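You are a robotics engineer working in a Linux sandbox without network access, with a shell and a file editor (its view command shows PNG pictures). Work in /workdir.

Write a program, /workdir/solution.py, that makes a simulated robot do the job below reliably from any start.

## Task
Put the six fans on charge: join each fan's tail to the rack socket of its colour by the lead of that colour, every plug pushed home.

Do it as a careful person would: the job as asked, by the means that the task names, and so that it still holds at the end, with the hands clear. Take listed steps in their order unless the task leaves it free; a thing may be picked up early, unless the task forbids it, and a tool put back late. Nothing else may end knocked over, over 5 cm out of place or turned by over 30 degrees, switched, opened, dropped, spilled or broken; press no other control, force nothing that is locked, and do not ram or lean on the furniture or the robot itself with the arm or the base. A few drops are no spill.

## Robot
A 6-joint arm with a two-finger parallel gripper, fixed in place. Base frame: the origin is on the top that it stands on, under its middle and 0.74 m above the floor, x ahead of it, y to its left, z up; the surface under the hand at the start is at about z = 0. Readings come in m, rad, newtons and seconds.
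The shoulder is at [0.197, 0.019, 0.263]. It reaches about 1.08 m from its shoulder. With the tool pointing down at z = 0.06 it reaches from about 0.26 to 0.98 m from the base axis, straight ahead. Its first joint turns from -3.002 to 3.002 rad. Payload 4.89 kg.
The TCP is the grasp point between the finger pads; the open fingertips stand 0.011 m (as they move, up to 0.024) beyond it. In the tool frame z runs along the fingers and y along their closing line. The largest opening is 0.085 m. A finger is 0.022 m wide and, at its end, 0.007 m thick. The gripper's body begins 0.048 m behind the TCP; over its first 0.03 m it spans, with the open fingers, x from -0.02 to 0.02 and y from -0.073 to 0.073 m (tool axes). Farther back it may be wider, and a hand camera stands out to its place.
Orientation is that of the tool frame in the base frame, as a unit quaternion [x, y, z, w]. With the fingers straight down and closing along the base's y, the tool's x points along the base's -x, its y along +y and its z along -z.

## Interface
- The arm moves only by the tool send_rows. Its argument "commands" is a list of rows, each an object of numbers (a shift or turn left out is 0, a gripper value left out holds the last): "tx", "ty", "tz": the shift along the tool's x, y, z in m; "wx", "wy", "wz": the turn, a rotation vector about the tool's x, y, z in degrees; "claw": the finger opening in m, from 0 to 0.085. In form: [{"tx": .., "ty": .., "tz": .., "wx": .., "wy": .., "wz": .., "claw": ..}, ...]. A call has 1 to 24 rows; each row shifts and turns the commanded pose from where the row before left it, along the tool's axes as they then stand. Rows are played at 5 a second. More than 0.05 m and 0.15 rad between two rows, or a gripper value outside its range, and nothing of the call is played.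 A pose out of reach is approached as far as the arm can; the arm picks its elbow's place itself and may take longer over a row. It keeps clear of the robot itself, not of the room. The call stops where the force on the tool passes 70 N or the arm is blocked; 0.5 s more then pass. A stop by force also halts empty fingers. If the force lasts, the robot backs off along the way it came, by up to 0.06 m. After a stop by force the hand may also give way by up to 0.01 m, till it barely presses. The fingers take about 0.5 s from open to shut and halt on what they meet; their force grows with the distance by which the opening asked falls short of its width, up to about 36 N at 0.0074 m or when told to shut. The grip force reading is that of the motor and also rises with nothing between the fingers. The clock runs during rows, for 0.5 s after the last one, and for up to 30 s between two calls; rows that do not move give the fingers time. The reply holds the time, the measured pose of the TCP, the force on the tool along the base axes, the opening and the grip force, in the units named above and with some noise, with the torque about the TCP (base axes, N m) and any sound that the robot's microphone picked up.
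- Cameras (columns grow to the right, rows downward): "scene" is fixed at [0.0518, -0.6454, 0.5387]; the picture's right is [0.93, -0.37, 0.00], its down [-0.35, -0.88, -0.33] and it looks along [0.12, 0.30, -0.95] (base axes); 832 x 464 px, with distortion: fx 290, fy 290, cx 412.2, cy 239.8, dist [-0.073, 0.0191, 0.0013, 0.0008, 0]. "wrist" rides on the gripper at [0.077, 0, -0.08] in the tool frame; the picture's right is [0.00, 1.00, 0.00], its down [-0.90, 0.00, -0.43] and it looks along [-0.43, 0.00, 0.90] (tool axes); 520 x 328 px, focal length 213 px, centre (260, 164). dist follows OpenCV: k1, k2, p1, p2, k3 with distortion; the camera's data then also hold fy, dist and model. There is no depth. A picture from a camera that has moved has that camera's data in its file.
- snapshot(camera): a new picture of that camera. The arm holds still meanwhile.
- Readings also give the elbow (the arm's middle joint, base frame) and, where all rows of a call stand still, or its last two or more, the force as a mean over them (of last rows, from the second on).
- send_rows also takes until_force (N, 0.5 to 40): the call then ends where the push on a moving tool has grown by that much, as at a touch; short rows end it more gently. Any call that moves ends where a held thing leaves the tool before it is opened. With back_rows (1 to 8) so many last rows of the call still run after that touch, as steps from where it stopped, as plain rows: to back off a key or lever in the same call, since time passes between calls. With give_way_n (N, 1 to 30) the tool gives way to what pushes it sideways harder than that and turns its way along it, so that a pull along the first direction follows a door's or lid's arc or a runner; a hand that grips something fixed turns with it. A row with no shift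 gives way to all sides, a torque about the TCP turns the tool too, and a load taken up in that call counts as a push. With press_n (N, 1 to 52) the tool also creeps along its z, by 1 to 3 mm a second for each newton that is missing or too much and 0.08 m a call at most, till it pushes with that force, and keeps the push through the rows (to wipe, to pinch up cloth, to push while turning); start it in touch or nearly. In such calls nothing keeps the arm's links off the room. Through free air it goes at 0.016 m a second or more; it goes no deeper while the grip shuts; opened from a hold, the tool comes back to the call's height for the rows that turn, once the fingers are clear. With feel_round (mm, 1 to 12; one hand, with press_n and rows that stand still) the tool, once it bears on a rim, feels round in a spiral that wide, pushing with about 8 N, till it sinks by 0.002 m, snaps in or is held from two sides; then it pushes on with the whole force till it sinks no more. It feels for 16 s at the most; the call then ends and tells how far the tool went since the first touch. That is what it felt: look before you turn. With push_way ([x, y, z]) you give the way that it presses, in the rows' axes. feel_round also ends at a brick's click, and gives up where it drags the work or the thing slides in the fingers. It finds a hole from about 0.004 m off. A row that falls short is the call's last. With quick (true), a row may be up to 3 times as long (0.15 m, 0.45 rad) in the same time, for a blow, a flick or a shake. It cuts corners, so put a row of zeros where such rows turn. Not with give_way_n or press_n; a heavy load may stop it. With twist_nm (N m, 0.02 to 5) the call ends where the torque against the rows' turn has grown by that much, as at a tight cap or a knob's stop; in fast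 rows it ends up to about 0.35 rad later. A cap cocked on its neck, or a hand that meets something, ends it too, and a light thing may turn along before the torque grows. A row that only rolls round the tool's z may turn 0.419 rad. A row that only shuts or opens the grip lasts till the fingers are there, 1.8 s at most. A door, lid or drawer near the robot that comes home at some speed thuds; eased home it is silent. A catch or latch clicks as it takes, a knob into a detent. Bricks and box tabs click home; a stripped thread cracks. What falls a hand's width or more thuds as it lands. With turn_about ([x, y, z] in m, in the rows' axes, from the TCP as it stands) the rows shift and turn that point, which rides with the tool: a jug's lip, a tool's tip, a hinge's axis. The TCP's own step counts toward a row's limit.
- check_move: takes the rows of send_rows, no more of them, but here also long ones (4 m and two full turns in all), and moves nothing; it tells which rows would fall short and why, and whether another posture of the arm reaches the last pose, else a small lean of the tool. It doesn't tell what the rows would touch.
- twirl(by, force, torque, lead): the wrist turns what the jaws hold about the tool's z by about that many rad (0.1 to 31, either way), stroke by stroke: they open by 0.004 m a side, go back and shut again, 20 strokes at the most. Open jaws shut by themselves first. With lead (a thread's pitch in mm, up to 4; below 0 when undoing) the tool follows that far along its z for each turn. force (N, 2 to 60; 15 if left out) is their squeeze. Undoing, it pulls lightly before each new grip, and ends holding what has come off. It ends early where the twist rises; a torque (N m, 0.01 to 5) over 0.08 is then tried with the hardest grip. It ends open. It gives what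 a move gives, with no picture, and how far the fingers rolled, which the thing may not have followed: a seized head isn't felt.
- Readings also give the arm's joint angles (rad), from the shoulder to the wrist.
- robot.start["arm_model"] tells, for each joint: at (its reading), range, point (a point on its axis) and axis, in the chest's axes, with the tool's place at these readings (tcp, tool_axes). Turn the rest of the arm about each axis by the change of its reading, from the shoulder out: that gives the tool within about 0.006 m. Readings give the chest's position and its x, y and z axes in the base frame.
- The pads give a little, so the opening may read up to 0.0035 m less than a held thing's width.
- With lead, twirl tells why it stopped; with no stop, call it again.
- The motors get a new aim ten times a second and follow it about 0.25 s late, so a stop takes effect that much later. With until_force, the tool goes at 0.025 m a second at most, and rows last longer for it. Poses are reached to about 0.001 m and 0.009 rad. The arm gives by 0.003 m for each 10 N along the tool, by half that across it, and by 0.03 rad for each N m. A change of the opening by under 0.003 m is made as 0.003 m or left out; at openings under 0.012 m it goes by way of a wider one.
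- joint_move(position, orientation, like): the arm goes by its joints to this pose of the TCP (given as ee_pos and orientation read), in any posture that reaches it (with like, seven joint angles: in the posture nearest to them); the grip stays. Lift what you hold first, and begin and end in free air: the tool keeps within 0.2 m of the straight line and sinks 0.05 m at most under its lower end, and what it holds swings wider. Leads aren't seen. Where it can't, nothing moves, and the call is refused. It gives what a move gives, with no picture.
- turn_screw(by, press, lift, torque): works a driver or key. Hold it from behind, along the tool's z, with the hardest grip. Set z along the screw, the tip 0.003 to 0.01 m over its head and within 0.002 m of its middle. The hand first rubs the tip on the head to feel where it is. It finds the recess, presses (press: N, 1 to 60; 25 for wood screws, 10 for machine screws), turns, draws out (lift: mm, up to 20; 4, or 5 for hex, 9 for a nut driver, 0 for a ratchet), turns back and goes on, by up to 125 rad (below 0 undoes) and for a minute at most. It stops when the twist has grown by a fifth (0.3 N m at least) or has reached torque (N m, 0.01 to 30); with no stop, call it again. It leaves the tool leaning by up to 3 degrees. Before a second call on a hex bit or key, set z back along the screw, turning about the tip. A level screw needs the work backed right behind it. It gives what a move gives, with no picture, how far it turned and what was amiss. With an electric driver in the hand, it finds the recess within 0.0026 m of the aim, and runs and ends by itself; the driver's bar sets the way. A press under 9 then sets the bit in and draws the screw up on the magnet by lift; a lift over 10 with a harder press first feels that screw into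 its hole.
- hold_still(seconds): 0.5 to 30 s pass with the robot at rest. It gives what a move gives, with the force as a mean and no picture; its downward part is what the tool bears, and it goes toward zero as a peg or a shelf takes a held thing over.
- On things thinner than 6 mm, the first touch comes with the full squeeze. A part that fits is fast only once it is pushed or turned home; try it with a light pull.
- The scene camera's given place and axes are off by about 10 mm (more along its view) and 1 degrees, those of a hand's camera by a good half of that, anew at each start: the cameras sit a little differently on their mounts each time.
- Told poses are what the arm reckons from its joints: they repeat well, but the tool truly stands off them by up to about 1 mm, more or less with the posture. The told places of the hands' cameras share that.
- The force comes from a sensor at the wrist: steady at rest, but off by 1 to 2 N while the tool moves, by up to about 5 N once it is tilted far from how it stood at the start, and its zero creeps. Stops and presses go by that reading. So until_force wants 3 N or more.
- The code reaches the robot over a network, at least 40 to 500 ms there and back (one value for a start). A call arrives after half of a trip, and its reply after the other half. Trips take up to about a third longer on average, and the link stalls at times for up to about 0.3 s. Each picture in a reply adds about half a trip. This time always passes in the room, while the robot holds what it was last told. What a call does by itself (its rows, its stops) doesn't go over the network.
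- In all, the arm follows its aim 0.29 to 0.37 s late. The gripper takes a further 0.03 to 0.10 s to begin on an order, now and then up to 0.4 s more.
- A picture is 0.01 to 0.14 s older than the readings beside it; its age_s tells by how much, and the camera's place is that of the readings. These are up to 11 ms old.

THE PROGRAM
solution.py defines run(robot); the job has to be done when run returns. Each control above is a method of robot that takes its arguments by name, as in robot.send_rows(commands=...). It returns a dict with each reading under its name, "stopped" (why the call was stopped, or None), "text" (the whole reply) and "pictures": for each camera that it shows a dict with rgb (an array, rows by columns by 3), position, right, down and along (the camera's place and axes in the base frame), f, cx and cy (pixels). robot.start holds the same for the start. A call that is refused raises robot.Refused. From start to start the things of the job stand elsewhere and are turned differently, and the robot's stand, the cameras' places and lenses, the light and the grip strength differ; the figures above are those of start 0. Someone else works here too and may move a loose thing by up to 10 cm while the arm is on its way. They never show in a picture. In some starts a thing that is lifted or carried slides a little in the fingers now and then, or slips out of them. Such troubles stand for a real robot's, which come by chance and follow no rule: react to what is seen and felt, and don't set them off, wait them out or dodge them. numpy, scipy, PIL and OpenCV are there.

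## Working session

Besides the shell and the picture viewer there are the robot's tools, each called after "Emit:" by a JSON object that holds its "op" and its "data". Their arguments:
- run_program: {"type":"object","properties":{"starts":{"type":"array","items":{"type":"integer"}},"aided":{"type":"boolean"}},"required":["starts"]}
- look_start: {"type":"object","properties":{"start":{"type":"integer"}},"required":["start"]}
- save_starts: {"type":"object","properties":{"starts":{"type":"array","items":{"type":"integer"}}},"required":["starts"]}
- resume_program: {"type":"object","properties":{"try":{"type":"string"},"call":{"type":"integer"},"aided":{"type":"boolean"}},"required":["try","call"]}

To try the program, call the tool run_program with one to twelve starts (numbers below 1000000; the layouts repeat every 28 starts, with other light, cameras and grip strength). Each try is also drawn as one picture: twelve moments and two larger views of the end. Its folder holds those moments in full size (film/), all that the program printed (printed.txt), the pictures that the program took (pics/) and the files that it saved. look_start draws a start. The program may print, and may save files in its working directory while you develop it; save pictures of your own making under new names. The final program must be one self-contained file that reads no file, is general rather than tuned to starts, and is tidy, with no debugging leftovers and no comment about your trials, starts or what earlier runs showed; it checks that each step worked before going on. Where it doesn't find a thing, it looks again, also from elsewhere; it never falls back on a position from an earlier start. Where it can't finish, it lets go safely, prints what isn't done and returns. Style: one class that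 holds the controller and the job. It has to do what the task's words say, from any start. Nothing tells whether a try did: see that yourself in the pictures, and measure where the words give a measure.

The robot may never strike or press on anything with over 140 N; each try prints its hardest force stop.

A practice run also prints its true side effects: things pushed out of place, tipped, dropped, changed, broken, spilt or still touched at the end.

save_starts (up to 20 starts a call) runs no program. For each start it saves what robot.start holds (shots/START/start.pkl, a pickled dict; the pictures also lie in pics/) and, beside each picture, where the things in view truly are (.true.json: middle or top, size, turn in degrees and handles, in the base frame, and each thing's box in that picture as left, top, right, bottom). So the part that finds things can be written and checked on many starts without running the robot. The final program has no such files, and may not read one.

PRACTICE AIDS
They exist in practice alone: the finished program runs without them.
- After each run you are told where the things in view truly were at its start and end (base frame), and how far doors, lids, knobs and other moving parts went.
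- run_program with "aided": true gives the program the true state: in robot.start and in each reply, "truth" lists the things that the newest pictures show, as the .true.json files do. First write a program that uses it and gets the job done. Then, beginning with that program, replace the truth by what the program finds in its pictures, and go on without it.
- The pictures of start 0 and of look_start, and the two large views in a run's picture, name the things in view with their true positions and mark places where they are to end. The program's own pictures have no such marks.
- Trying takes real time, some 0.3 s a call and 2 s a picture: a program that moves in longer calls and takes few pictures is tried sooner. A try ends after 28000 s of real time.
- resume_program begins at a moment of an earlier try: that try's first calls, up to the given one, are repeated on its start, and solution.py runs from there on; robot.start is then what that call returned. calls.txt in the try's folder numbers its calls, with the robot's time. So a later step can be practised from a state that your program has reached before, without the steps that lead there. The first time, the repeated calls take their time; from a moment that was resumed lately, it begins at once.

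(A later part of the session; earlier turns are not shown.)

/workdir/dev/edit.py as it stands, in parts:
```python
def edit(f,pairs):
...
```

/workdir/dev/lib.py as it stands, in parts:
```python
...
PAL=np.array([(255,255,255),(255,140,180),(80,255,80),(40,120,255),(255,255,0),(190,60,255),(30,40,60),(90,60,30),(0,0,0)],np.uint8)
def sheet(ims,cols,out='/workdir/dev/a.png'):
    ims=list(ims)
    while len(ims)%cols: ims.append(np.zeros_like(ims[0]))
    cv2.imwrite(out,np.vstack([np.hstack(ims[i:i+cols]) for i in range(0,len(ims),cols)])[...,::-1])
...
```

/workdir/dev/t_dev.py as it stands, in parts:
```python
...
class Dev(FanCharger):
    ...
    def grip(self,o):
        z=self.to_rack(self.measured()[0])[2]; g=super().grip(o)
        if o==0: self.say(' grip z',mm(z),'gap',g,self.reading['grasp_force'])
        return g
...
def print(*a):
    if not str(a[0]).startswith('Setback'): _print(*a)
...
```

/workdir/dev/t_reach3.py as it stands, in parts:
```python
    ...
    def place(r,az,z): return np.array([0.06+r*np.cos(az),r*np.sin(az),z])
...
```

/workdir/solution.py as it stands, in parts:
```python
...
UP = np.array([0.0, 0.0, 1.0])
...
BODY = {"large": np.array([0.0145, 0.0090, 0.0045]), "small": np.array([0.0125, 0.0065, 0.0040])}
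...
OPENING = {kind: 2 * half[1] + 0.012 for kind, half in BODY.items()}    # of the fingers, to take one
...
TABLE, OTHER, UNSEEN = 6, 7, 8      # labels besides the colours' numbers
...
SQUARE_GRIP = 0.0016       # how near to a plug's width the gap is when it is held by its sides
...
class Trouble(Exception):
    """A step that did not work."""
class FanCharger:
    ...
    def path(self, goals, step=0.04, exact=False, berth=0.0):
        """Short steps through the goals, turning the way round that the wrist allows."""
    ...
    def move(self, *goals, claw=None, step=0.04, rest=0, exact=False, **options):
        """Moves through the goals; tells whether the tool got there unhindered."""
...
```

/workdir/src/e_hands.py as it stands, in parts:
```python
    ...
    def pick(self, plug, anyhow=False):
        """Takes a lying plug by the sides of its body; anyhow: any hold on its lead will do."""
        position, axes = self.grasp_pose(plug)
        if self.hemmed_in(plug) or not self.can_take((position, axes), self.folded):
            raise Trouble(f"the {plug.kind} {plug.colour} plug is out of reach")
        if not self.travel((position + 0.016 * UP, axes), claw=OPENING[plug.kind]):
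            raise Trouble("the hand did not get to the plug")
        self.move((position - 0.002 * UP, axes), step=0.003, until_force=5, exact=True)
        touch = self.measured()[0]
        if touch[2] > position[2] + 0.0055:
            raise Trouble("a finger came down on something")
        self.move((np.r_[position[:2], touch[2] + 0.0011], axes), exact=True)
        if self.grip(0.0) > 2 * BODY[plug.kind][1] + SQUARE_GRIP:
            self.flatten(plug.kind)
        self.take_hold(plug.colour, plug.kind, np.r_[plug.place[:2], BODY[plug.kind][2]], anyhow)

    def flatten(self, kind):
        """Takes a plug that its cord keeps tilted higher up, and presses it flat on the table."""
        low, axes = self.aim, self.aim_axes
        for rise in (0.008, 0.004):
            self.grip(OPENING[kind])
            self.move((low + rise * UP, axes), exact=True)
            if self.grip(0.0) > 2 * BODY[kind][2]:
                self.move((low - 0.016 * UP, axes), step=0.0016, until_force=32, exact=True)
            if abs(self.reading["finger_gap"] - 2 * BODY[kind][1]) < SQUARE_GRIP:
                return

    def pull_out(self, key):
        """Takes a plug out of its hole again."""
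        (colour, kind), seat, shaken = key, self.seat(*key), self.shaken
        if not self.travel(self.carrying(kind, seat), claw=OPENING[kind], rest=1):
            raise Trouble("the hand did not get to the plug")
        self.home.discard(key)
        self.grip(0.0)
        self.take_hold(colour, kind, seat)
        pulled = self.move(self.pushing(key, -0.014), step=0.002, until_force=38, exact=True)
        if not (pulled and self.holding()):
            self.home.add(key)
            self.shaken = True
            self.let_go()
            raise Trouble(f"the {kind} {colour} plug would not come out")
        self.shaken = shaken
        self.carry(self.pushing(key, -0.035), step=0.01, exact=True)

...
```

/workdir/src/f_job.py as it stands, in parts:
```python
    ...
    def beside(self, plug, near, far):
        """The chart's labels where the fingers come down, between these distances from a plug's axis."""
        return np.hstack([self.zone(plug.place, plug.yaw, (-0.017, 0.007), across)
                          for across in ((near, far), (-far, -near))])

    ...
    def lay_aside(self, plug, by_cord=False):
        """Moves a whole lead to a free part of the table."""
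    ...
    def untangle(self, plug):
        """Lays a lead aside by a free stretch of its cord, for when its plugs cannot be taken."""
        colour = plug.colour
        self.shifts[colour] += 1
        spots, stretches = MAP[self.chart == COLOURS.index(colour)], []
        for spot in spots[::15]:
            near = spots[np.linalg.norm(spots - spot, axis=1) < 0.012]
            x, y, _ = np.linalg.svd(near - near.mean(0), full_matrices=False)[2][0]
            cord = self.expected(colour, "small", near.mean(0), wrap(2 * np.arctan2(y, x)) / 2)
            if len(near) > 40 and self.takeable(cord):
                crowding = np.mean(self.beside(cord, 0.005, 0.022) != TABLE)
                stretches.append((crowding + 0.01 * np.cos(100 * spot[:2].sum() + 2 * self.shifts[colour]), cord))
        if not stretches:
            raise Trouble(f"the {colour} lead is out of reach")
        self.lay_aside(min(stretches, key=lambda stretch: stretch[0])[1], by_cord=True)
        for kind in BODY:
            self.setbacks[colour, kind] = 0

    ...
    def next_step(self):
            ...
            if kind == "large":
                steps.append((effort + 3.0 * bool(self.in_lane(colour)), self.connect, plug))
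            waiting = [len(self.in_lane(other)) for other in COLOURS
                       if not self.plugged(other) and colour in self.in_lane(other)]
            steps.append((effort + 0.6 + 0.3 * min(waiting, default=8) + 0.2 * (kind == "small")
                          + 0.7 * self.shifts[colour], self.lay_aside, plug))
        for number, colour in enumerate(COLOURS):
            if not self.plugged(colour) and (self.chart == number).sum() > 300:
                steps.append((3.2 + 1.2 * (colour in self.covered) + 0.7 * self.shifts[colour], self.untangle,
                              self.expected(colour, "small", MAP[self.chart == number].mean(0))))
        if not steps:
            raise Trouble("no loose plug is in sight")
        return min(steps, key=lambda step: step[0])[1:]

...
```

```bash
cd /workdir; cat src/c_rack.py src/d_sight.py
```

```text
    # ---------------------------------------------------------------- the rack

    @staticmethod
    def hue_masks(rgb):
        """Rough masks of the five bright colours, for a first search in the whole room."""
        hue, strength, value = cv2.split(cv2.cvtColor(rgb.astype(np.float32) / 255, cv2.COLOR_RGB2HSV))
        bright = value > 0.42
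        return {"pink": bright & ((hue > 315) | (hue < 2)) & (strength > 0.14) & (strength < 0.6),
                "green": bright & (hue > 115) & (hue < 165) & (strength > 0.2),
                "blue": (value > 0.6) & (hue > 200) & (hue < 225) & (strength > 0.42),
                "yellow": bright & (hue > 40) & (hue < 68) & (strength > 0.3),
                "purple": bright & (hue > 250) & (hue < 300) & (strength > 0.2)}

    def match_fans(self, views):
        """Lays the row of fans over the views: (about how many match, origin, yaw)."""
        cell, count = 0.008, 300
        ticks = (np.arange(count) - count / 2) * cell
        grid = np.stack([*np.meshgrid(ticks, ticks, indexing="ij"), np.full((count, count), FAN_TOP)], -1)
        maps = {}
        for view in views:
            for colour, mask in self.hue_masks(view.rgb).items():
                flat = self.sample(view, cv2.GaussianBlur(mask.astype(np.float32), (0, 0), 1.0), grid)
                maps[colour] = np.maximum(maps.get(colour, 0), cv2.GaussianBlur(flat, (0, 0), 0.7))
        maps = {colour: np.pad(flat, 60) for colour, flat in maps.items()}
        marks = [(depth, 0.0, 0.2) for depth in (0.01, 0.035, 0.075, 0.125, 0.15)]
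        marks += [(-0.035, 0.0, -0.15), (0.04, 0.055, -0.3), (0.04, -0.055, -0.3)]
        best = (0.0, None, None)
        for yaw in np.radians(np.arange(0, 360, 2.0)):
            score = np.zeros((count, count), np.float32)
            for colour, flat in maps.items():
                fan = 0.0
                for depth, aside, weight in marks:
                    spot = depth * heading(yaw) + (HOLES[colour, "small"][1] + aside) * heading(yaw + np.pi / 2)
                    i, j = np.round(spot[:2] / cell).astype(int) + 60
                    fan = fan + weight * flat[i:i + count, j:j + count]
                score += np.minimum(fan / 0.6, 1.0) * 0.8 + fan * 0.2
            i, j = np.unravel_index(score.argmax(), score.shape)
            if score[i, j] > best[0]:
                best = (float(score[i, j]), np.array([ticks[i], ticks[j], 0.0]), yaw)
        return best

    def swing_to(self, position, axes):
        """Goes to a far pose high up, in an arc round the arm's foot."""
        height = max(self.aim[2], position[2])
        start, end = (complex(*(place - FIRST_JOINT)[:2]) for place in (self.aim, position))
        rolls = self.roll_joint(self.aim, self.aim_axes), self.roll_joint(position, axes)
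        goals = [(np.r_[self.aim[:2], height], self.aim_axes)]
        for part in np.linspace(0, 1, 7)[1:]:
            spot = np.exp((1 - part) * np.log(start) + part * np.log(end))
            place = np.array([spot.real + FIRST_JOINT[0], spot.imag + FIRST_JOINT[1], height])
            roll = (1 - part) * rolls[0] + part * rolls[1]
            goals.append((place, tool_axes(self.roll_joint(place, tool_axes(0.0)) - roll)))
        return self.move(*goals, (position, axes))

    def find_rack(self):
        """Finds the rack roughly, and ends looking down on it."""
        views = [self.as_view(picture, name == "wrist")
                 for name, picture in self.robot.start["pictures"].items()]
        rolls = [-2.4, -1.2, 0.0, 1.2, 2.4]
        for _ in range(9):
            score, origin, yaw = self.match_fans(views)
            if score >= 2.0:
                self.origin, self.yaw = origin, yaw
                above = self.pose((-0.09, 0.0, 0.32))
                self.swing_to(*above)
                if self.folded:
                    self.fold(False)
                    self.swing_to(*above)
                views = [self.look(), self.look("scene")]
                score, origin, yaw = self.match_fans(views[:1])
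                if score >= 3.0:
                    self.origin, self.yaw = origin, yaw
                    return
                if self.match_fans(views)[0] >= 2.0:
                    continue
            if not rolls:
                break
            place = np.r_[self.aim[:2], 0.42]
            yaw = self.roll_joint(place, tool_axes(0.0)) - rolls.pop()
            self.move((place, self.aim_axes), (place, tool_axes(yaw, 0.3)))
            views += [self.look(), self.look("scene")]
        raise Trouble("the rack was not found")

    @staticmethod
    def dark_holes(rgb):
        """The middles of small black patches that have a bright surround."""
        value = rgb.max(2).astype(np.float32)
        around = cv2.morphologyEx(value, cv2.MORPH_CLOSE, np.ones((15, 15), np.uint8))
        count, labels, stats, _ = cv2.connectedComponentsWithStats(
            ((value < 0.56 * around) & (around > 35)).astype(np.uint8))
        found = []
        for index in range(1, count):
            left, top, width, height, area = stats[index]
            if (not 12 < area < 500 or min(left, top) < 5
                    or left + width > value.shape[1] - 5 or top + height > value.shape[0] - 5):
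                continue
            window = np.s_[top - 4:top + height + 4, left - 4:left + width + 4]
            patch, own = value[window], (labels[window] == index).astype(np.uint8)
            near, inner, outer = (cv2.dilate(own, np.ones((size, size), np.uint8)) > 0 for size in (3, 5, 7))
            surround = patch[outer & ~inner]
            light, dark = np.median(surround), np.percentile(patch[own > 0], 30)
            if np.percentile(surround, 5) < 0.55 * light or dark > 0.42 * light:
                continue
            weight = np.clip((0.75 * light - patch) / (0.75 * light - dark), 0, 1) * near
            rows, columns = np.indices(patch.shape)
            found.append(np.array([(weight * columns).sum(), (weight * rows).sum()]) / weight.sum()
                         + (left - 4, top - 4))
        return np.array(found).reshape(-1, 2)

    def shift_rack(self, views, spots):
        """Shifts the rack's rough place to where its holes best meet the holes seen."""
        shifts = 0.005 * np.array(list(product(range(-12, 13), range(-8, 9), [0])))
        holes, score = self.to_base(np.array(list(HOLES.values())) + shifts[:, None]), 0.0
        for view, seen in zip(views, spots):
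            apart = np.linalg.norm(self.project(view, holes)[:, :, None] - seen, axis=3)
            score = score + np.exp(-(apart.min(2, initial=1e3) / 12) ** 2).sum(1)
        self.origin = self.to_base(shifts[score.argmax()])

    def adjust_rack(self, views, spots):
        """Fits the rack's pose, its holes and the camera's mount to the holes seen."""
        keys = list(HOLES)
        nominal = np.array([HOLES[key] for key in keys])
        start = np.r_[self.origin, self.yaw]

        def apply(values):
            self.mount = values[:6]
            self.origin, self.yaw = start[:3] + values[6:9], start[3] + values[9]
            places = nominal + (values[10:].reshape(-1, 3) if len(values) > 10 else 0.0)
            self.holes = dict(zip(keys, places))
            return [self.project(view, self.to_base(places)) for view in views]

        def misfit(values, pairs, slack):
            pixels = apply(values)
            errors = np.array([pixels[i][hole] - spot for i, hole, spot in pairs]).ravel()
            errors = errors / np.sqrt(1 + np.abs(errors) / slack)
            doubt = np.r_[[0.006] * 3, [0.012] * 3, 0.1, 0.1, 0.003, 0.3, [0.0004] * (len(values) - 10)]
            return np.r_[errors / 0.3, values / doubt]

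        values = np.r_[self.mount, np.zeros(4)]
        for gate, slack in ((35, 3.0), (14, 1.0), (5, 0.5), (2.5, 0.5)):
            pairs = []
            for i, pixels in enumerate(apply(values)):
                for hole, pixel in enumerate(pixels):
                    apart = np.linalg.norm(spots[i] - pixel, axis=1)
                    if len(apart) and apart.min() < gate:
                        pairs.append((i, hole, spots[i][apart.argmin()]))
            if len(pairs) < 20:
                apply(np.zeros(10))
                return False
            if gate < 3:
                values = np.r_[values, np.zeros(nominal.size)]
            values = least_squares(misfit, values, args=(pairs, slack), x_scale=0.001, max_nfev=25).x
        apply(values)
        return len({hole for _, hole, _ in pairs}) >= 9

    def measure_rack(self):
        """Looks at the holes from many sides, which also calibrates the hand camera."""
        stations = [(-0.05, 0.24, 0.12, 0.0, 0.0), (-0.03, 0.17, 0.12, 0.0, 0.6),
                    (-0.03, 0.08, 0.13, -0.6, 0.3), (-0.05, 0.02, 0.12, 0.0, 0.0),
                    (-0.03, -0.03, 0.13, 0.6, 0.3), (-0.03, -0.15, 0.12, 0.0, 0.6),
                    (-0.05, -0.20, 0.12, 0.0, 0.0), (-0.04, -0.14, 0.13, -0.5, 0.0)]
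        views, spots = [], []
        for shift in (0.0, 0.04):
            for x, y, z, yaw, lean in stations:
                goal = self.pose((x - shift / 2, y - shift, z), yaw, lean)
                if abs(self.roll_joint(*goal)) < ROLL_RANGE:
                    self.travel(goal, claw=0.085, rest=1)
                    views.append(self.look())
                    spots.append(self.dark_holes(views[-1].rgb))
            self.shift_rack(views, spots)
            if self.adjust_rack(views, spots):
                return
        raise Trouble("the rack's sockets were not found")

    def sight_hole(self, view, key):
        """Corrects a hole's place from a near view, since a firm push can shift the rack a little."""
        hole = self.holes[key]
        for seen in self.cast(view, self.dark_holes(view.rgb), hole[2]):
            if np.all(np.abs(seen - hole)[:2] < (0.012, 0.004)):
                self.holes[key] = seen

    # ----------------------------------------------------- seeing leads and plugs

    def hand_at(self, view):
        """The tool's place and axes in the rack frame when a hand camera view was taken."""
        axes = view.axes @ CAMERA_AXES.T
        return self.to_rack(view.position - axes @ CAMERA), turn(-UP * self.yaw) @ axes

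    def hand_mask(self, view):
        """The pixels that the fingers and their links cover."""
        position, axes = self.hand_at(view)
        inner = view.gap / 2
        finger = [(0.0115, inner, 0.0240), (0.0115, inner + 0.009, 0.0240),
                  (0.0115, inner + 0.018, 0.013), (0.0115, inner + 0.019, -0.018), (0.0115, inner, -0.018)]
        links = [(0.015, inner, -0.008), (0.015, inner + 0.039, -0.012),
                 (0.022, inner, -0.055), (0.022, 0.085, -0.055)]
        mask = np.zeros(view.rgb.shape[:2], np.uint8)
        for outline in (finger, links):
            for side in (-1, 1):
                points = np.vstack([np.array(outline) * (face, side, 1) for face in (-1, 1)])
                pixels = self.project(view, self.to_base(position + points @ axes.T))
                cv2.fillConvexPoly(mask, cv2.convexHull(np.round(pixels).astype(np.int32)), 1)
        return mask > 0

    @staticmethod
    def nearest_colours(tint, lift):
        """For each pixel, the number of the colour that the brightest pixels round it are most like."""
        purity = np.exp(6 * np.clip(lift, 0, 1.2) + 3 * np.minimum(np.abs(tint), 0.5))
        sums = cv2.GaussianBlur(np.dstack([tint.real * purity, tint.imag * purity, purity]), (0, 0), 0.9)
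        pure = (sums[..., 0] + 1j * sums[..., 1]) / sums[..., 2]
        return np.argmin([np.abs(pure - own * np.clip((pure / own).real, *DEPTHS.get(colour, (0.7, 1.5))))
                          for colour, own in TINTS.items()], axis=0)

    @staticmethod
    def mend_glare(labels, burnt):
        """Overexposed pink looks white: gives such patches back to the pink that borders them."""
        white, pink = COLOURS.index("white"), COLOURS.index("pink")
        parts = cv2.connectedComponents(((labels == white) & grown(burnt, 2)).astype(np.uint8))[1]
        for part in np.setdiff1d(parts[grown(labels == pink, 1)], 0):
            patch = parts == part
            border = labels[grown(patch, 2) & ~patch]
            if (border == pink).sum() > max(0.2 * len(border), 2 * (border == white).sum()):
                labels[patch] = pink

    def paint(self, view):
        """Labels a hand camera view's pixels, and rates how much each looks like its lead."""
        if view.seen is not None:
            return view.seen
        logs = np.log(cv2.GaussianBlur(view.rgb.astype(np.float32), (0, 0), 0.6) + 6)
        level = logs.max(2)
        burnt = level > BURNT
        # An overexposed red or blue is truly higher, the more so the lower the green is.
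        logs += (logs > BURNT) * np.clip(BURNT - 0.02 - logs[..., 1:2], 0.0, 0.15)
        tint = logs[..., 0] - logs[..., 1] + 1j * (logs[..., 2] - logs[..., 1])
        hand = self.hand_mask(view)
        pixels = np.dstack(np.indices(level.shape)[::-1])
        ground = self.cast(view, pixels, 0.0)
        rack = np.maximum(ground[..., 0], self.cast(view, pixels, FAN_TOP)[..., 0]) > -0.002
        foot = np.linalg.norm(ground[..., :2] - self.to_rack(FIRST_JOINT)[:2], axis=2) < 0.16
        if self.table_tint is None:
            table = ~hand & ~rack & ~foot & (np.abs(ground[..., :2]).max(2) < 0.35)
        else:
            table = ~hand & ~rack & (np.abs(tint - self.table_tint) < 0.11)
        if self.table_tint is None or table.sum() > 20000:
            self.table_tint = np.median(tint[table].real) + 1j * np.median(tint[table].imag)
        tint = tint - self.table_tint
        # lift and ridge: how much brighter a pixel is than the table round it, and on its lit side.
        lift = level - np.median(level[table] if table.any() else level)
        for spread, limit in ((25, 0.45), (7, 0.2)):
            weight = (table & (lift < limit)).astype(np.float32)
            lift = lift - (cv2.GaussianBlur(lift * weight, (0, 0), spread)
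                           / (cv2.GaussianBlur(weight, (0, 0), spread) + 0.01))
        ridge = level - cv2.morphologyEx(cv2.GaussianBlur(level, (0, 0), 2.0), cv2.MORPH_OPEN, np.ones((41, 41)))
        likeness = {colour: (tint / own).real - np.maximum(np.abs((tint / own).imag) - 0.3, 0)
                    for colour, own in TINTS.items()}
        likeness["white"] = np.minimum(lift / 0.65, likeness["white"] * 1.4)
        likeness["blue"] = np.minimum(np.minimum(lift, ridge) / 0.55 + likeness["blue"] * 0.36,
                                      likeness["blue"] * 2.5 + 1.5)
        likeness["pink"][burnt] = np.maximum(likeness["pink"][burnt], 0.7)
        nearest = self.nearest_colours(tint, lift)
        strength = np.choose(nearest, list(likeness.values()))
        labels = np.where(strength > 0.45, nearest, np.where(np.abs(tint) < 0.14, TABLE, OTHER)).astype(np.uint8)
        labels[hand | rack | foot] = UNSEEN
        self.mend_glare(labels, burnt)
        view.seen = SimpleNamespace(labels=labels, likeness=likeness, ground=ground,
                                    tint=tint, level=level, lift=lift)
        return view.seen

    def outline(self, view, kind, place, axes, pixels):
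        """How many pixels outside the outline of a plug's body each of these pixels lies."""
        corners = self.project(view, self.to_base(place + (CORNERS * (BODY[kind] - ROUNDING)) @ axes.T))
        edges = corners[[4, 2, 1, 7, 7, 7]] - corners[[0, 0, 0, 3, 5, 6]]
        angles = np.r_[np.arctan2(edges[:, 0], -edges[:, 1]), np.arange(6) * np.pi / 6]
        normals = np.array([np.cos(angles), np.sin(angles)])
        normals = np.hstack([normals, -normals])
        return ((pixels @ normals - (corners @ normals).max(0)).max(1)
                - ROUNDING * self.scale(view, place))

    def scale(self, view, place):
        """Pixels to the metre at a place of the rack frame."""
        position, axes = self.eye(view)
        return view.focal[0] / ((self.to_base(place) - position) @ axes[:, 2])

    def fit_plug(self, view, colour, kind, place, axes, doubt):
        """Fits a plug's body to a view. doubt: of the first guess, along and about its axes."""
        seen, half, doubt = self.paint(view), BODY[kind], np.r_[doubt, 0.3]
        own = COLOURS.index(colour)
        usable = np.isin(seen.labels, (own, TABLE, OTHER))
        scale = self.scale(view, place)
        middle = self.project(view, self.to_base(place))
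        rows, columns = np.nonzero(usable)
        window = np.hypot(columns - middle[0], rows - middle[1]) < 0.03 * scale
        rows, columns = rows[window], columns[window]
        pixels, likeness = np.column_stack([columns, rows]).astype(float), seen.likeness[colour][rows, columns]

        def moved(values):
            return place + axes @ (values * doubt)[:3], axes @ turn((values * doubt)[3:6])

        def misfit(values, band, filled):
            outside = self.outline(view, kind, *moved(values), pixels[band]) - 0.2 - values[6] * doubt[6]
            errors = 0.5 - 0.5 * np.tanh(outside / 1.1) - filled
            return np.r_[errors / np.sqrt(0.06 + 0.12 * np.abs(errors)), values]

        values, result = np.zeros(7), None
        for margin in (0.005, 0.003):
            now, now_axes = moved(values)
            outside = self.outline(view, kind, now, now_axes, pixels) / scale
            core = (outside < 0) & (seen.labels[rows, columns] == own)
            if core.sum() < 8:
                return None
            band = outside < margin
            # The cord, and a white plug's shiny tip, are no part of the outline.
            for end, width in ((-1, 0.004), (1, 0.7 * half[1] * (colour == "white"))):
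                for length in np.arange(0.002, 0.012, 0.002):
                    spot = self.project(view, self.to_base(now + now_axes[:, 0] * end * (half[0] + length)))
                    band &= (np.linalg.norm(pixels - spot, axis=1) >= width * scale) | (outside < -0.002)
            filled = np.clip(likeness[band] / np.median(likeness[core]) * 1.7 - 0.3, 0, 1)
            result = least_squares(misfit, values, args=(band, filled), diff_step=None, max_nfev=12)
            values = result.x
        now, now_axes = moved(values)
        area = 4 * half[0] * half[1] * scale ** 2
        return SimpleNamespace(colour=colour, kind=kind, place=now, axes=now_axes,
                               yaw=np.arctan2(now_axes[1, 0], now_axes[0, 0]),
                               misfit=2 * result.cost / band.sum(), shown=core.sum() / area,
                               off_table=np.mean(seen.labels[rows, columns] == OTHER))

    def likely_plugs(self, view, colour):
        """Places and headings where a thick end of this colour's lead lies on the table."""
        seen, own = self.paint(view), COLOURS.index(colour)
        spots = seen.ground[seen.labels == own][:, :2]
        spots = spots[np.all((spots > MAP[0, 0, :2]) & (spots < MAP[-1, -1, :2]), axis=1)]
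        if len(spots) < 15:
            return []
        low, high = (np.maximum((edge - MAP[0, 0, :2]) / CELL, 0).astype(int)
                     for edge in (spots.min(0) - 0.02, spots.max(0) + 0.02))
        grid = MAP[low[0]:high[0], low[1]:high[1]]
        lit = np.clip(2.0 * seen.lift / max(np.percentile(seen.lift[seen.labels == own], 80), 0.1) - 0.4, 0.0, 1.0)
        worth = np.select([seen.labels == own, np.isin(seen.labels, (TABLE, OTHER))], [lit, 0.0], 0.4)
        flat = self.sample(view, worth.astype(np.float32), self.to_base(grid), outside=0.4)
        offsets = (np.stack(np.indices((65, 65)), -1) - 32) * CELL
        yaws, scores = np.radians(np.arange(0, 360, 10)), []
        for yaw in yaws:
            along, across = offsets @ heading(yaw)[:2], np.abs(offsets @ heading(yaw + np.pi / 2)[:2])
            pattern = 0.0
            for back, front, inner, outer, weight in PLUG_PATTERN:
                zone = (along > back) & (along < front) & (across >= inner) & (across < outer)
                pattern = pattern + weight * zone / zone.sum()
            scores.append(cv2.filter2D(flat, -1, pattern, borderType=cv2.BORDER_REPLICATE))
        best, score, found = np.argmax(scores, axis=0), np.max(scores, axis=0), []
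        while len(found) < 5 and score.max() > 0.7:
            cell = np.unravel_index(score.argmax(), score.shape)
            found.append((grid[cell], yaws[best[cell]], score[cell]))
            score[np.linalg.norm(grid - grid[cell], axis=2) < 0.013] = 0
        return found

    def find_plugs(self, view, colour, kinds):
        """The best match of each kind among this colour's plugs that lie on the table."""
        matches = {kind: [None] for kind in kinds}
        seated = [self.project(view, self.to_base(self.seat(colour, kind))) for kind in self.plugged(colour)]
        for place, yaw, score in self.likely_plugs(view, colour):
            pixel = self.project(view, self.to_base(place))
            if any(np.linalg.norm(pixel - other) < 0.016 * self.scale(view, place) for other in seated):
                continue
            for kind in kinds:
                for roll in (0.0, np.pi / 2):
                    height = BODY[kind][1 if roll else 2]
                    plug = self.fit_plug(view, colour, kind, np.r_[place[:2], height],
                                         turn(UP * yaw) @ turn((roll, 0, 0)),
                                         (0.005, 0.005, 0.001, 0.2, 0.05, 0.3) if not roll else
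                                         (0.005, 0.001, 0.005, 0.3, 0.3, 0.05))
                    if plug and plug.shown > 0.35:
                        plug.cost = plug.misfit + 0.25 * (1.3 - score) + 0.04 * roll + 0.5 * plug.off_table
                        matches[kind].append(plug)
        choices = [[plug for plug in plugs if plug] for plugs in product(*matches.values())]
        best = min((plugs for plugs in choices
                    if len(plugs) < 2 or np.linalg.norm(plugs[0].place - plugs[1].place) > 0.012),
                   key=lambda plugs: sum(min(plug.cost, GOOD_FIT) + 0.2 * plug.cost - GOOD_FIT - 0.2 * WORST_FIT
                                         for plug in plugs))
        return {plug.kind: plug for plug in best}

    def body_ends(self, view, plug):
        """The picture's rows at which a held plug's body ends, at its back and front; or None."""
        seen, half = self.paint(view), BODY[plug.kind]
        position, axes = self.hand_at(view)
        own = TINTS[plug.colour]
        image = np.clip((seen.tint / own).real * abs(own) / 0.25, -0.3, 1.6) + 0.8 * seen.level
        along = np.arange(-0.034, 0.034, 0.0002)
        across = np.outer((-1, 1), np.linspace(half[1] - 0.0022, half[1] - 0.0010, 3)).ravel()
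        grid = np.stack([*np.meshgrid(along, across), np.zeros((len(across), len(along)))], -1)
        points = self.to_base(position + (plug.place + grid @ LEVEL_GRIP.T) @ axes.T)
        rise = gaussian_filter1d(self.sample(view, image.astype(np.float32), points).mean(0), 2.5, order=1) * 8
        back, front = np.meshgrid(along, along, indexing="ij")
        length = 2 * half[0] + 1.2 * half[2]
        score = (np.sqrt(np.outer(np.maximum(rise, 0), np.maximum(-rise, 0)))
                 - 0.1 * ((front - back - length) / 0.005) ** 2 - 0.1 * ((front + back) / 0.02) ** 2)
        if score.max() < 0.15:
            return None
        return self.project(view, points[0, list(np.unravel_index(score.argmax(), score.shape))])[:, 1]
```

```bash
cd /workdir; ls runs | tail -5; grep -n -E "grip|seen|SETBACK|SHORT|STEP" runs/048*/dev.txt | cut -c1-170 | head -90
```

```text
044_start3087
045_start1330
046_start1330
047_start1330
048_start1330
1: 867 STEP v-1 connect small green awk 0.00 covered  loose 0 home 9
2: 870  seen v0 [-77.5, 110.3, 4.7] 0 flat roll -35 cost 0.10 TRUE [-79.2, 110.8, 10.6] 12 70
3: 877  grip z 24.6 gap 0.0152 38.9
5: 881  grip z 32.6 gap 0.0156 39.0
11: 902 STEP v4 connect large blue awk 3.09 covered {'blue'} loose 2 home 10
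12: 906  seen v5 [-49.6, -57.3, 9.4] 16 edge roll 84 cost 0.20 TRUE [-50.3, -57.0, 10.6] 107 82
13: 910 SETBACK a finger came down on something
14: 920 STEP v7 untangle small blue awk 1.20 covered {'blue'} loose 2 home 10
16: 930  grip z 24.5 gap 0.0024 38.7
17: 953 STEP v9 connect large blue awk 0.00 covered  loose 2 home 10
18: 957  seen v10 [-157.3, -87.0, 4.7] -20 flat roll -32 cost 0.11 TRUE [-158.0, -86.4, 13.6] -6 64
19: 965  grip z 24.2 gap 0.02 39.1
21: 969  grip z 32.3 gap 0.02 38.8
23: 976  grip z 28.1 gap 0.02 38.6
26: 978 SETBACK the fingers did not shut on the large blue plug
27: 988 STEP v12 connect large blue awk 0.70 covered  loose 2 home 10
28: 993  seen v13 [-157.7, -88.2, 8.5] -20 flat roll 29 cost 0.16 TRUE [-158.0, -87.4, 13.6] -7 64
29:1001  grip z 24.3 gap 0.02 38.9
31:1005  grip z 32.5 gap 0.02 38.5
33:1012  grip z 27.8 gap 0.02 38.7
36:1014 SETBACK the fingers did not shut on the large blue plug
47:1032 STEP v18 connect large blue awk 1.40 covered  loose 2 home 10
48:1036  seen v19 [-157.5, -89.4, 4.6] -21 flat roll -32 cost 0.11 TRUE [-158.0, -88.4, 13.6] -8 64
49:1044  grip z 24.3 gap 0.02 38.7
51:1048  grip z 32.0 gap 0.02 38.7
53:1055  grip z 27.9 gap 0.02 39.2
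56:1079  seen v21 [-59.4, -56.1, 5.4] 9 edge roll -44 cost 0.10 TRUE [-60.2, -55.7, 13.6] 25 69
57:1087  grip z 26.2 gap 0.0196 38.6
58:1087 SETBACK the fingers did not shut on the large blue plug
59:1096 STEP v23 connect large blue awk 2.71 covered  loose 2 home 10
60:1100  seen v24 [-58.9, -56.7, 5.4] 10 flat roll -42 cost 0.10 TRUE [-59.2, -55.8, 13.6] 25 69
61:1108  grip z 24.2 gap 0.0192 38.7
63:1129  seen v27 [-55.5, -65.3, 4.4] 26 flat roll 0 cost 0.10 TRUE [-56.4, -64.8, 12.6] 31 65
64:1137  grip z 24.2 gap 0.0196 38.7
65:1137 SETBACK the fingers did not shut on the large blue plug
66:1147 STEP v29 connect large blue awk 2.80 covered  loose 2 home 10
67:1151  seen v30 [-55.6, -65.0, 5.2] 23 flat roll -34 cost 0.07 TRUE [-55.4, -64.8, 12.6] 33 66
68:1159  grip z 24.3 gap 0.0196 39.3
69:1180  seen v32 [-62.4, -53.7, 9.6] 11 edge roll 63 cost 0.13 TRUE [-62.2, -52.7, 10.6] 19 85
70:1185 SETBACK a finger came down on something
71:1194 STEP v34 untangle small blue awk 1.00 covered  loose 2 home 10
73:1203  grip z 24.5 gap 0.0024 38.8
74:1226 STEP v36 connect large blue awk 0.00 covered  loose 2 home 10
75:1231  seen v37 [-124.9, -103.3, 5.0] -69 flat roll -1 cost 0.09 TRUE [-125.4, -103.2, 5.6] 111 96
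76:1239  grip z 24.0 gap 0.018 38.5
80:1268 SETBACK the large blue plug is not where it was expected
81:1279 STEP v42 connect large blue awk 3.90 covered {'blue'} loose 2 home 10
82:1289  seen v43 [-63.1, -65.3, 6.4] 21 flat roll -14 cost 0.27 TRUE [-64.3, -58.6, 4.6] -161 90
83:1309  grip z 24.0 gap 0.026 38.8
86:1313  grip z 32.5 gap 0.0084 39.2
89:1317  grip z 31.9 gap 0.008 38.4
92:1340  seen v45 [-81.0, -45.5, 4.9] -2 flat roll 0 cost 0.09 TRUE [-81.0, -45.2, 4.6] 178 90
93:1345 SETBACK a finger came down on something
104:1362 STEP v50 connect large blue awk 2.40 covered  loose 2 home 10
105:1365  seen v51 [-82.5, -44.9, 5.2] 0 flat roll -1 cost 0.08 TRUE [-82.0, -44.2, 4.6] -179 90
106:1370 SETBACK a finger came down on something
107:1379 STEP v53 connect large blue awk 3.10 covered  loose 2 home 10
108:1383  seen v54 [-82.8, -45.5, 5.1] 6 flat roll 0 cost 0.08 TRUE [-83.0, -45.2, 4.6] -174 90
109:1390  grip z 27.0 gap 0.018 38.2
113:1414 STEP v56 connect small blue awk 0.00 covered  loose 2 home 11
114:1415 SETBACK the small blue plug is not where it was expected
115:1425 STEP v59 redo large blue awk 14.30 covered {'blue'} loose 1 home 11
117:1431  grip z 44.6 gap 0.018 38.6
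120:1456 SETBACK the large blue plug is not where it was expected
121:1465 STEP v64 connect large blue awk 5.70 covered {'blue'} loose 2 home 10
122:1470 SETBACK the large blue plug is not where it was expected
123:1479 STEP v67 untangle small blue awk 2.20 covered {'blue'} loose 2 home 10
125:1488  grip z 24.5 gap 0.0016 38.2
126:1512 STEP v69 connect large blue awk 1.00 covered  loose 2 home 10
128:1519  seen v71 [-42.2, 221.0, 4.9] 16 flat roll 0 cost 0.37 TRUE [-42.5, 221.9, 4.6] -164 90
129:1519 SETBACK the large blue plug is out of reach
130:1529 STEP v73 untangle small blue awk 1.20 covered {'blue'} loose 2 home 10
132:1539  grip z 27.0 gap 0.0 30.5
133:1539 SETBACK the fingers did not shut on the small blue plug
134:1548 STEP v75 untangle small blue awk 1.70 covered  loose 2 home 10
136:1557  grip z 24.4 gap 0.0016 38.7
137:1581 STEP v77 connect large blue awk 0.28 covered  loose 2 home 10
138:1585  seen v78 [-166.0, 167.9, 5.3] 11 flat roll -1 cost 0.08 TRUE [-165.8, 168.9, 4.6] -169 90
139:1590 SETBACK a finger came down on something
140:1599 STEP v80 connect large blue awk 0.70 covered  loose 2 home 10
141:1604  seen v81 [-165.9, 167.5, 5.4] 15 flat roll -1 cost 0.08 TRUE [-165.9, 167.9, 4.6] -165 90
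142:1612  grip z 24.3 gap 0.018 38.7
146:1636 STEP v83 connect small blue awk 0.00 covered  loose 2 home 11
147:1640  seen v85 [-88.3, -78.9, 4.7] -15 flat roll 1 cost 0.07 TRUE [-89.8, -78.0, 6.6] 165 90
148:1648  grip z 24.4 gap 0.0152 39.2
151:1652  grip z 32.5 gap 0.0 28.9
154:1659  grip z 24.8 gap 0.0152 38.9
157:1662 SETBACK the fingers did not shut on the small blue plug
158:1670 STEP v87 connect small blue awk 2.50 covered {'blue'} loose 1 home 11
159:1674  seen v88 [-89.1, -82.7, 4.4] -16 flat roll 0 cost 0.06 TRUE [-89.9, -82.0, 6.6] 164 90
```

```bash
cd /workdir; cat > /tmp/e.py <<'EOF'
import sys; sys.path.insert(0,'/workdir/dev')
from edit import edit
edit('src/e_hands.py',[
("""        if self.grip(0.0) > 2 * BODY[plug.kind][1] + SQUARE_GRIP:
            self.flatten(plug.kind)
""","""        half = BODY[plug.kind]
        if 2 * half[1] + SQUARE_GRIP < self.grip(0.0) < 2 * np.hypot(*half[1:]) + 0.001:
            self.flatten(plug.kind)
"""),
("np.r_[plug.place[:2], BODY[plug.kind][2]], anyhow)","np.r_[plug.place[:2], half[2]], anyhow)"),
(("    def flatten(self, kind):","    def pull_out"),
'''    def flatten(self, kind):
        """Takes a plug that is caught by its corners higher up, and presses it flat on the table."""
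        low, axes, width = self.aim, self.aim_axes, 2 * BODY[kind][1]
        for rise in (0.003, 0.008, 0.0):
            self.grip(OPENING[kind])
            self.move((low + rise * UP, axes), exact=True)
            if self.grip(width - 0.004) < width - 0.002:
                continue
            if self.grip(0.0) > width - SQUARE_GRIP and rise:
                self.move((low - 0.016 * UP, axes), step=0.0016, until_force=32, exact=True)
            if abs(self.reading["finger_gap"] - width) < SQUARE_GRIP:
                return

'''),
])
edit('src/f_job.py',[
(("                crowding = np.mean(self.beside(cord, 0.005, 0.022) != TABLE)","        for kind in BODY:\n            self.setbacks[colour, kind] = 0"),
'''                stretches.append((np.mean(self.beside(cord, 0.005, 0.022) != TABLE), cord))
        if not stretches:
            raise Trouble(f"the {colour} lead is out of reach")
        least = min(crowding for crowding, _ in stretches)
        free = [cord for crowding, cord in stretches if crowding < least + 0.01]
        self.lay_aside(free[len(free) * (self.shifts[colour] % 3) // 3], by_cord=True)
'''),
("steps.append((3.2 + 1.2","steps.append((3.6 + 1.2"),
])
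EOF
python3 /tmp/e.py && bash dev/build.sh dev/t_dev.py && python3 -c "import ast;ast.parse(open('solution.py').read())"; python3 - <<'EOF'
for s in (3087,3044,3030,3048,3053,3096,3105,3118,3083,3122,3011,3065): print(s,s%28,end=' | ')
EOF
ls runs | grep -E "start3" | tr '\n' ' '
```

```text
3087 7 | 3044 20 | 3030 6 | 3048 24 | 3053 1 | 3096 16 | 3105 25 | 3118 10 | 3083 3 | 3122 14 | 3011 15 | 3065 13 | 023_start3 027_start324 027_start353 027_start382 043_start3011 043_start3017 043_start3022 043_start3043 043_start3045 043_start3087 043_start3092 043_start3109 043_start3121 043_start3122 043_start3135 044_start3087 
```

```bash
cd /workdir; python3 - <<'EOF'
import pickle,glob,numpy as np
rows=[]
for f in sorted(glob.glob('shots/*/start.pkl')):
    try: s=pickle.load(open(f,'rb'))
    except Exception as e: continue
    n=int(f.split('/')[1]); q=s['joint angles']
    rows.append((n,q,s['ee_pos']))
print(len(rows))
Q=np.array([r[1] for r in rows]); print(Q.min(0),Q.max(0))
for n,q,p in rows:
    if q[5]<0 or q[3]<0.5 or q[4]>3 or q[4]<0: print(n,n%28,q,p)
EOF
```

```text
168
[-2.183 -0.284  0.     0.227  1.129 -1.571 -2.182] [1.84  0.904 0.    2.208 4.664 1.576 1.82 ]
3030 6 [-2.169, 0.897, 0.0, 0.239, 1.136, 1.571, -2.169] [-0.273, -0.7261, 0.4513]
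3048 24 [-2.169, 0.897, 0.0, 0.237, 1.138, 1.571, -2.169] [-0.2735, -0.7268, 0.4516]
3053 1 [-2.15, 0.885, 0.0, 0.26, 1.147, 1.571, -2.15] [-0.2577, -0.7315, 0.452]
3087 7 [1.84, 0.25, 0.0, 1.274, 4.664, -1.571, -1.304] [-0.1745, 0.3464, 0.4516]
3096 16 [-2.126, 0.874, 0.0, 0.281, 1.157, 1.571, -2.126] [-0.2389, -0.7381, 0.4513]
3105 25 [-2.168, 0.895, 0.0, 0.243, 1.138, 1.571, -2.168] [-0.2715, -0.7267, 0.4515]
3118 10 [-2.183, 0.904, 0.0, 0.227, 1.129, 1.571, -2.182] [-0.283, -0.7224, 0.4513]
```

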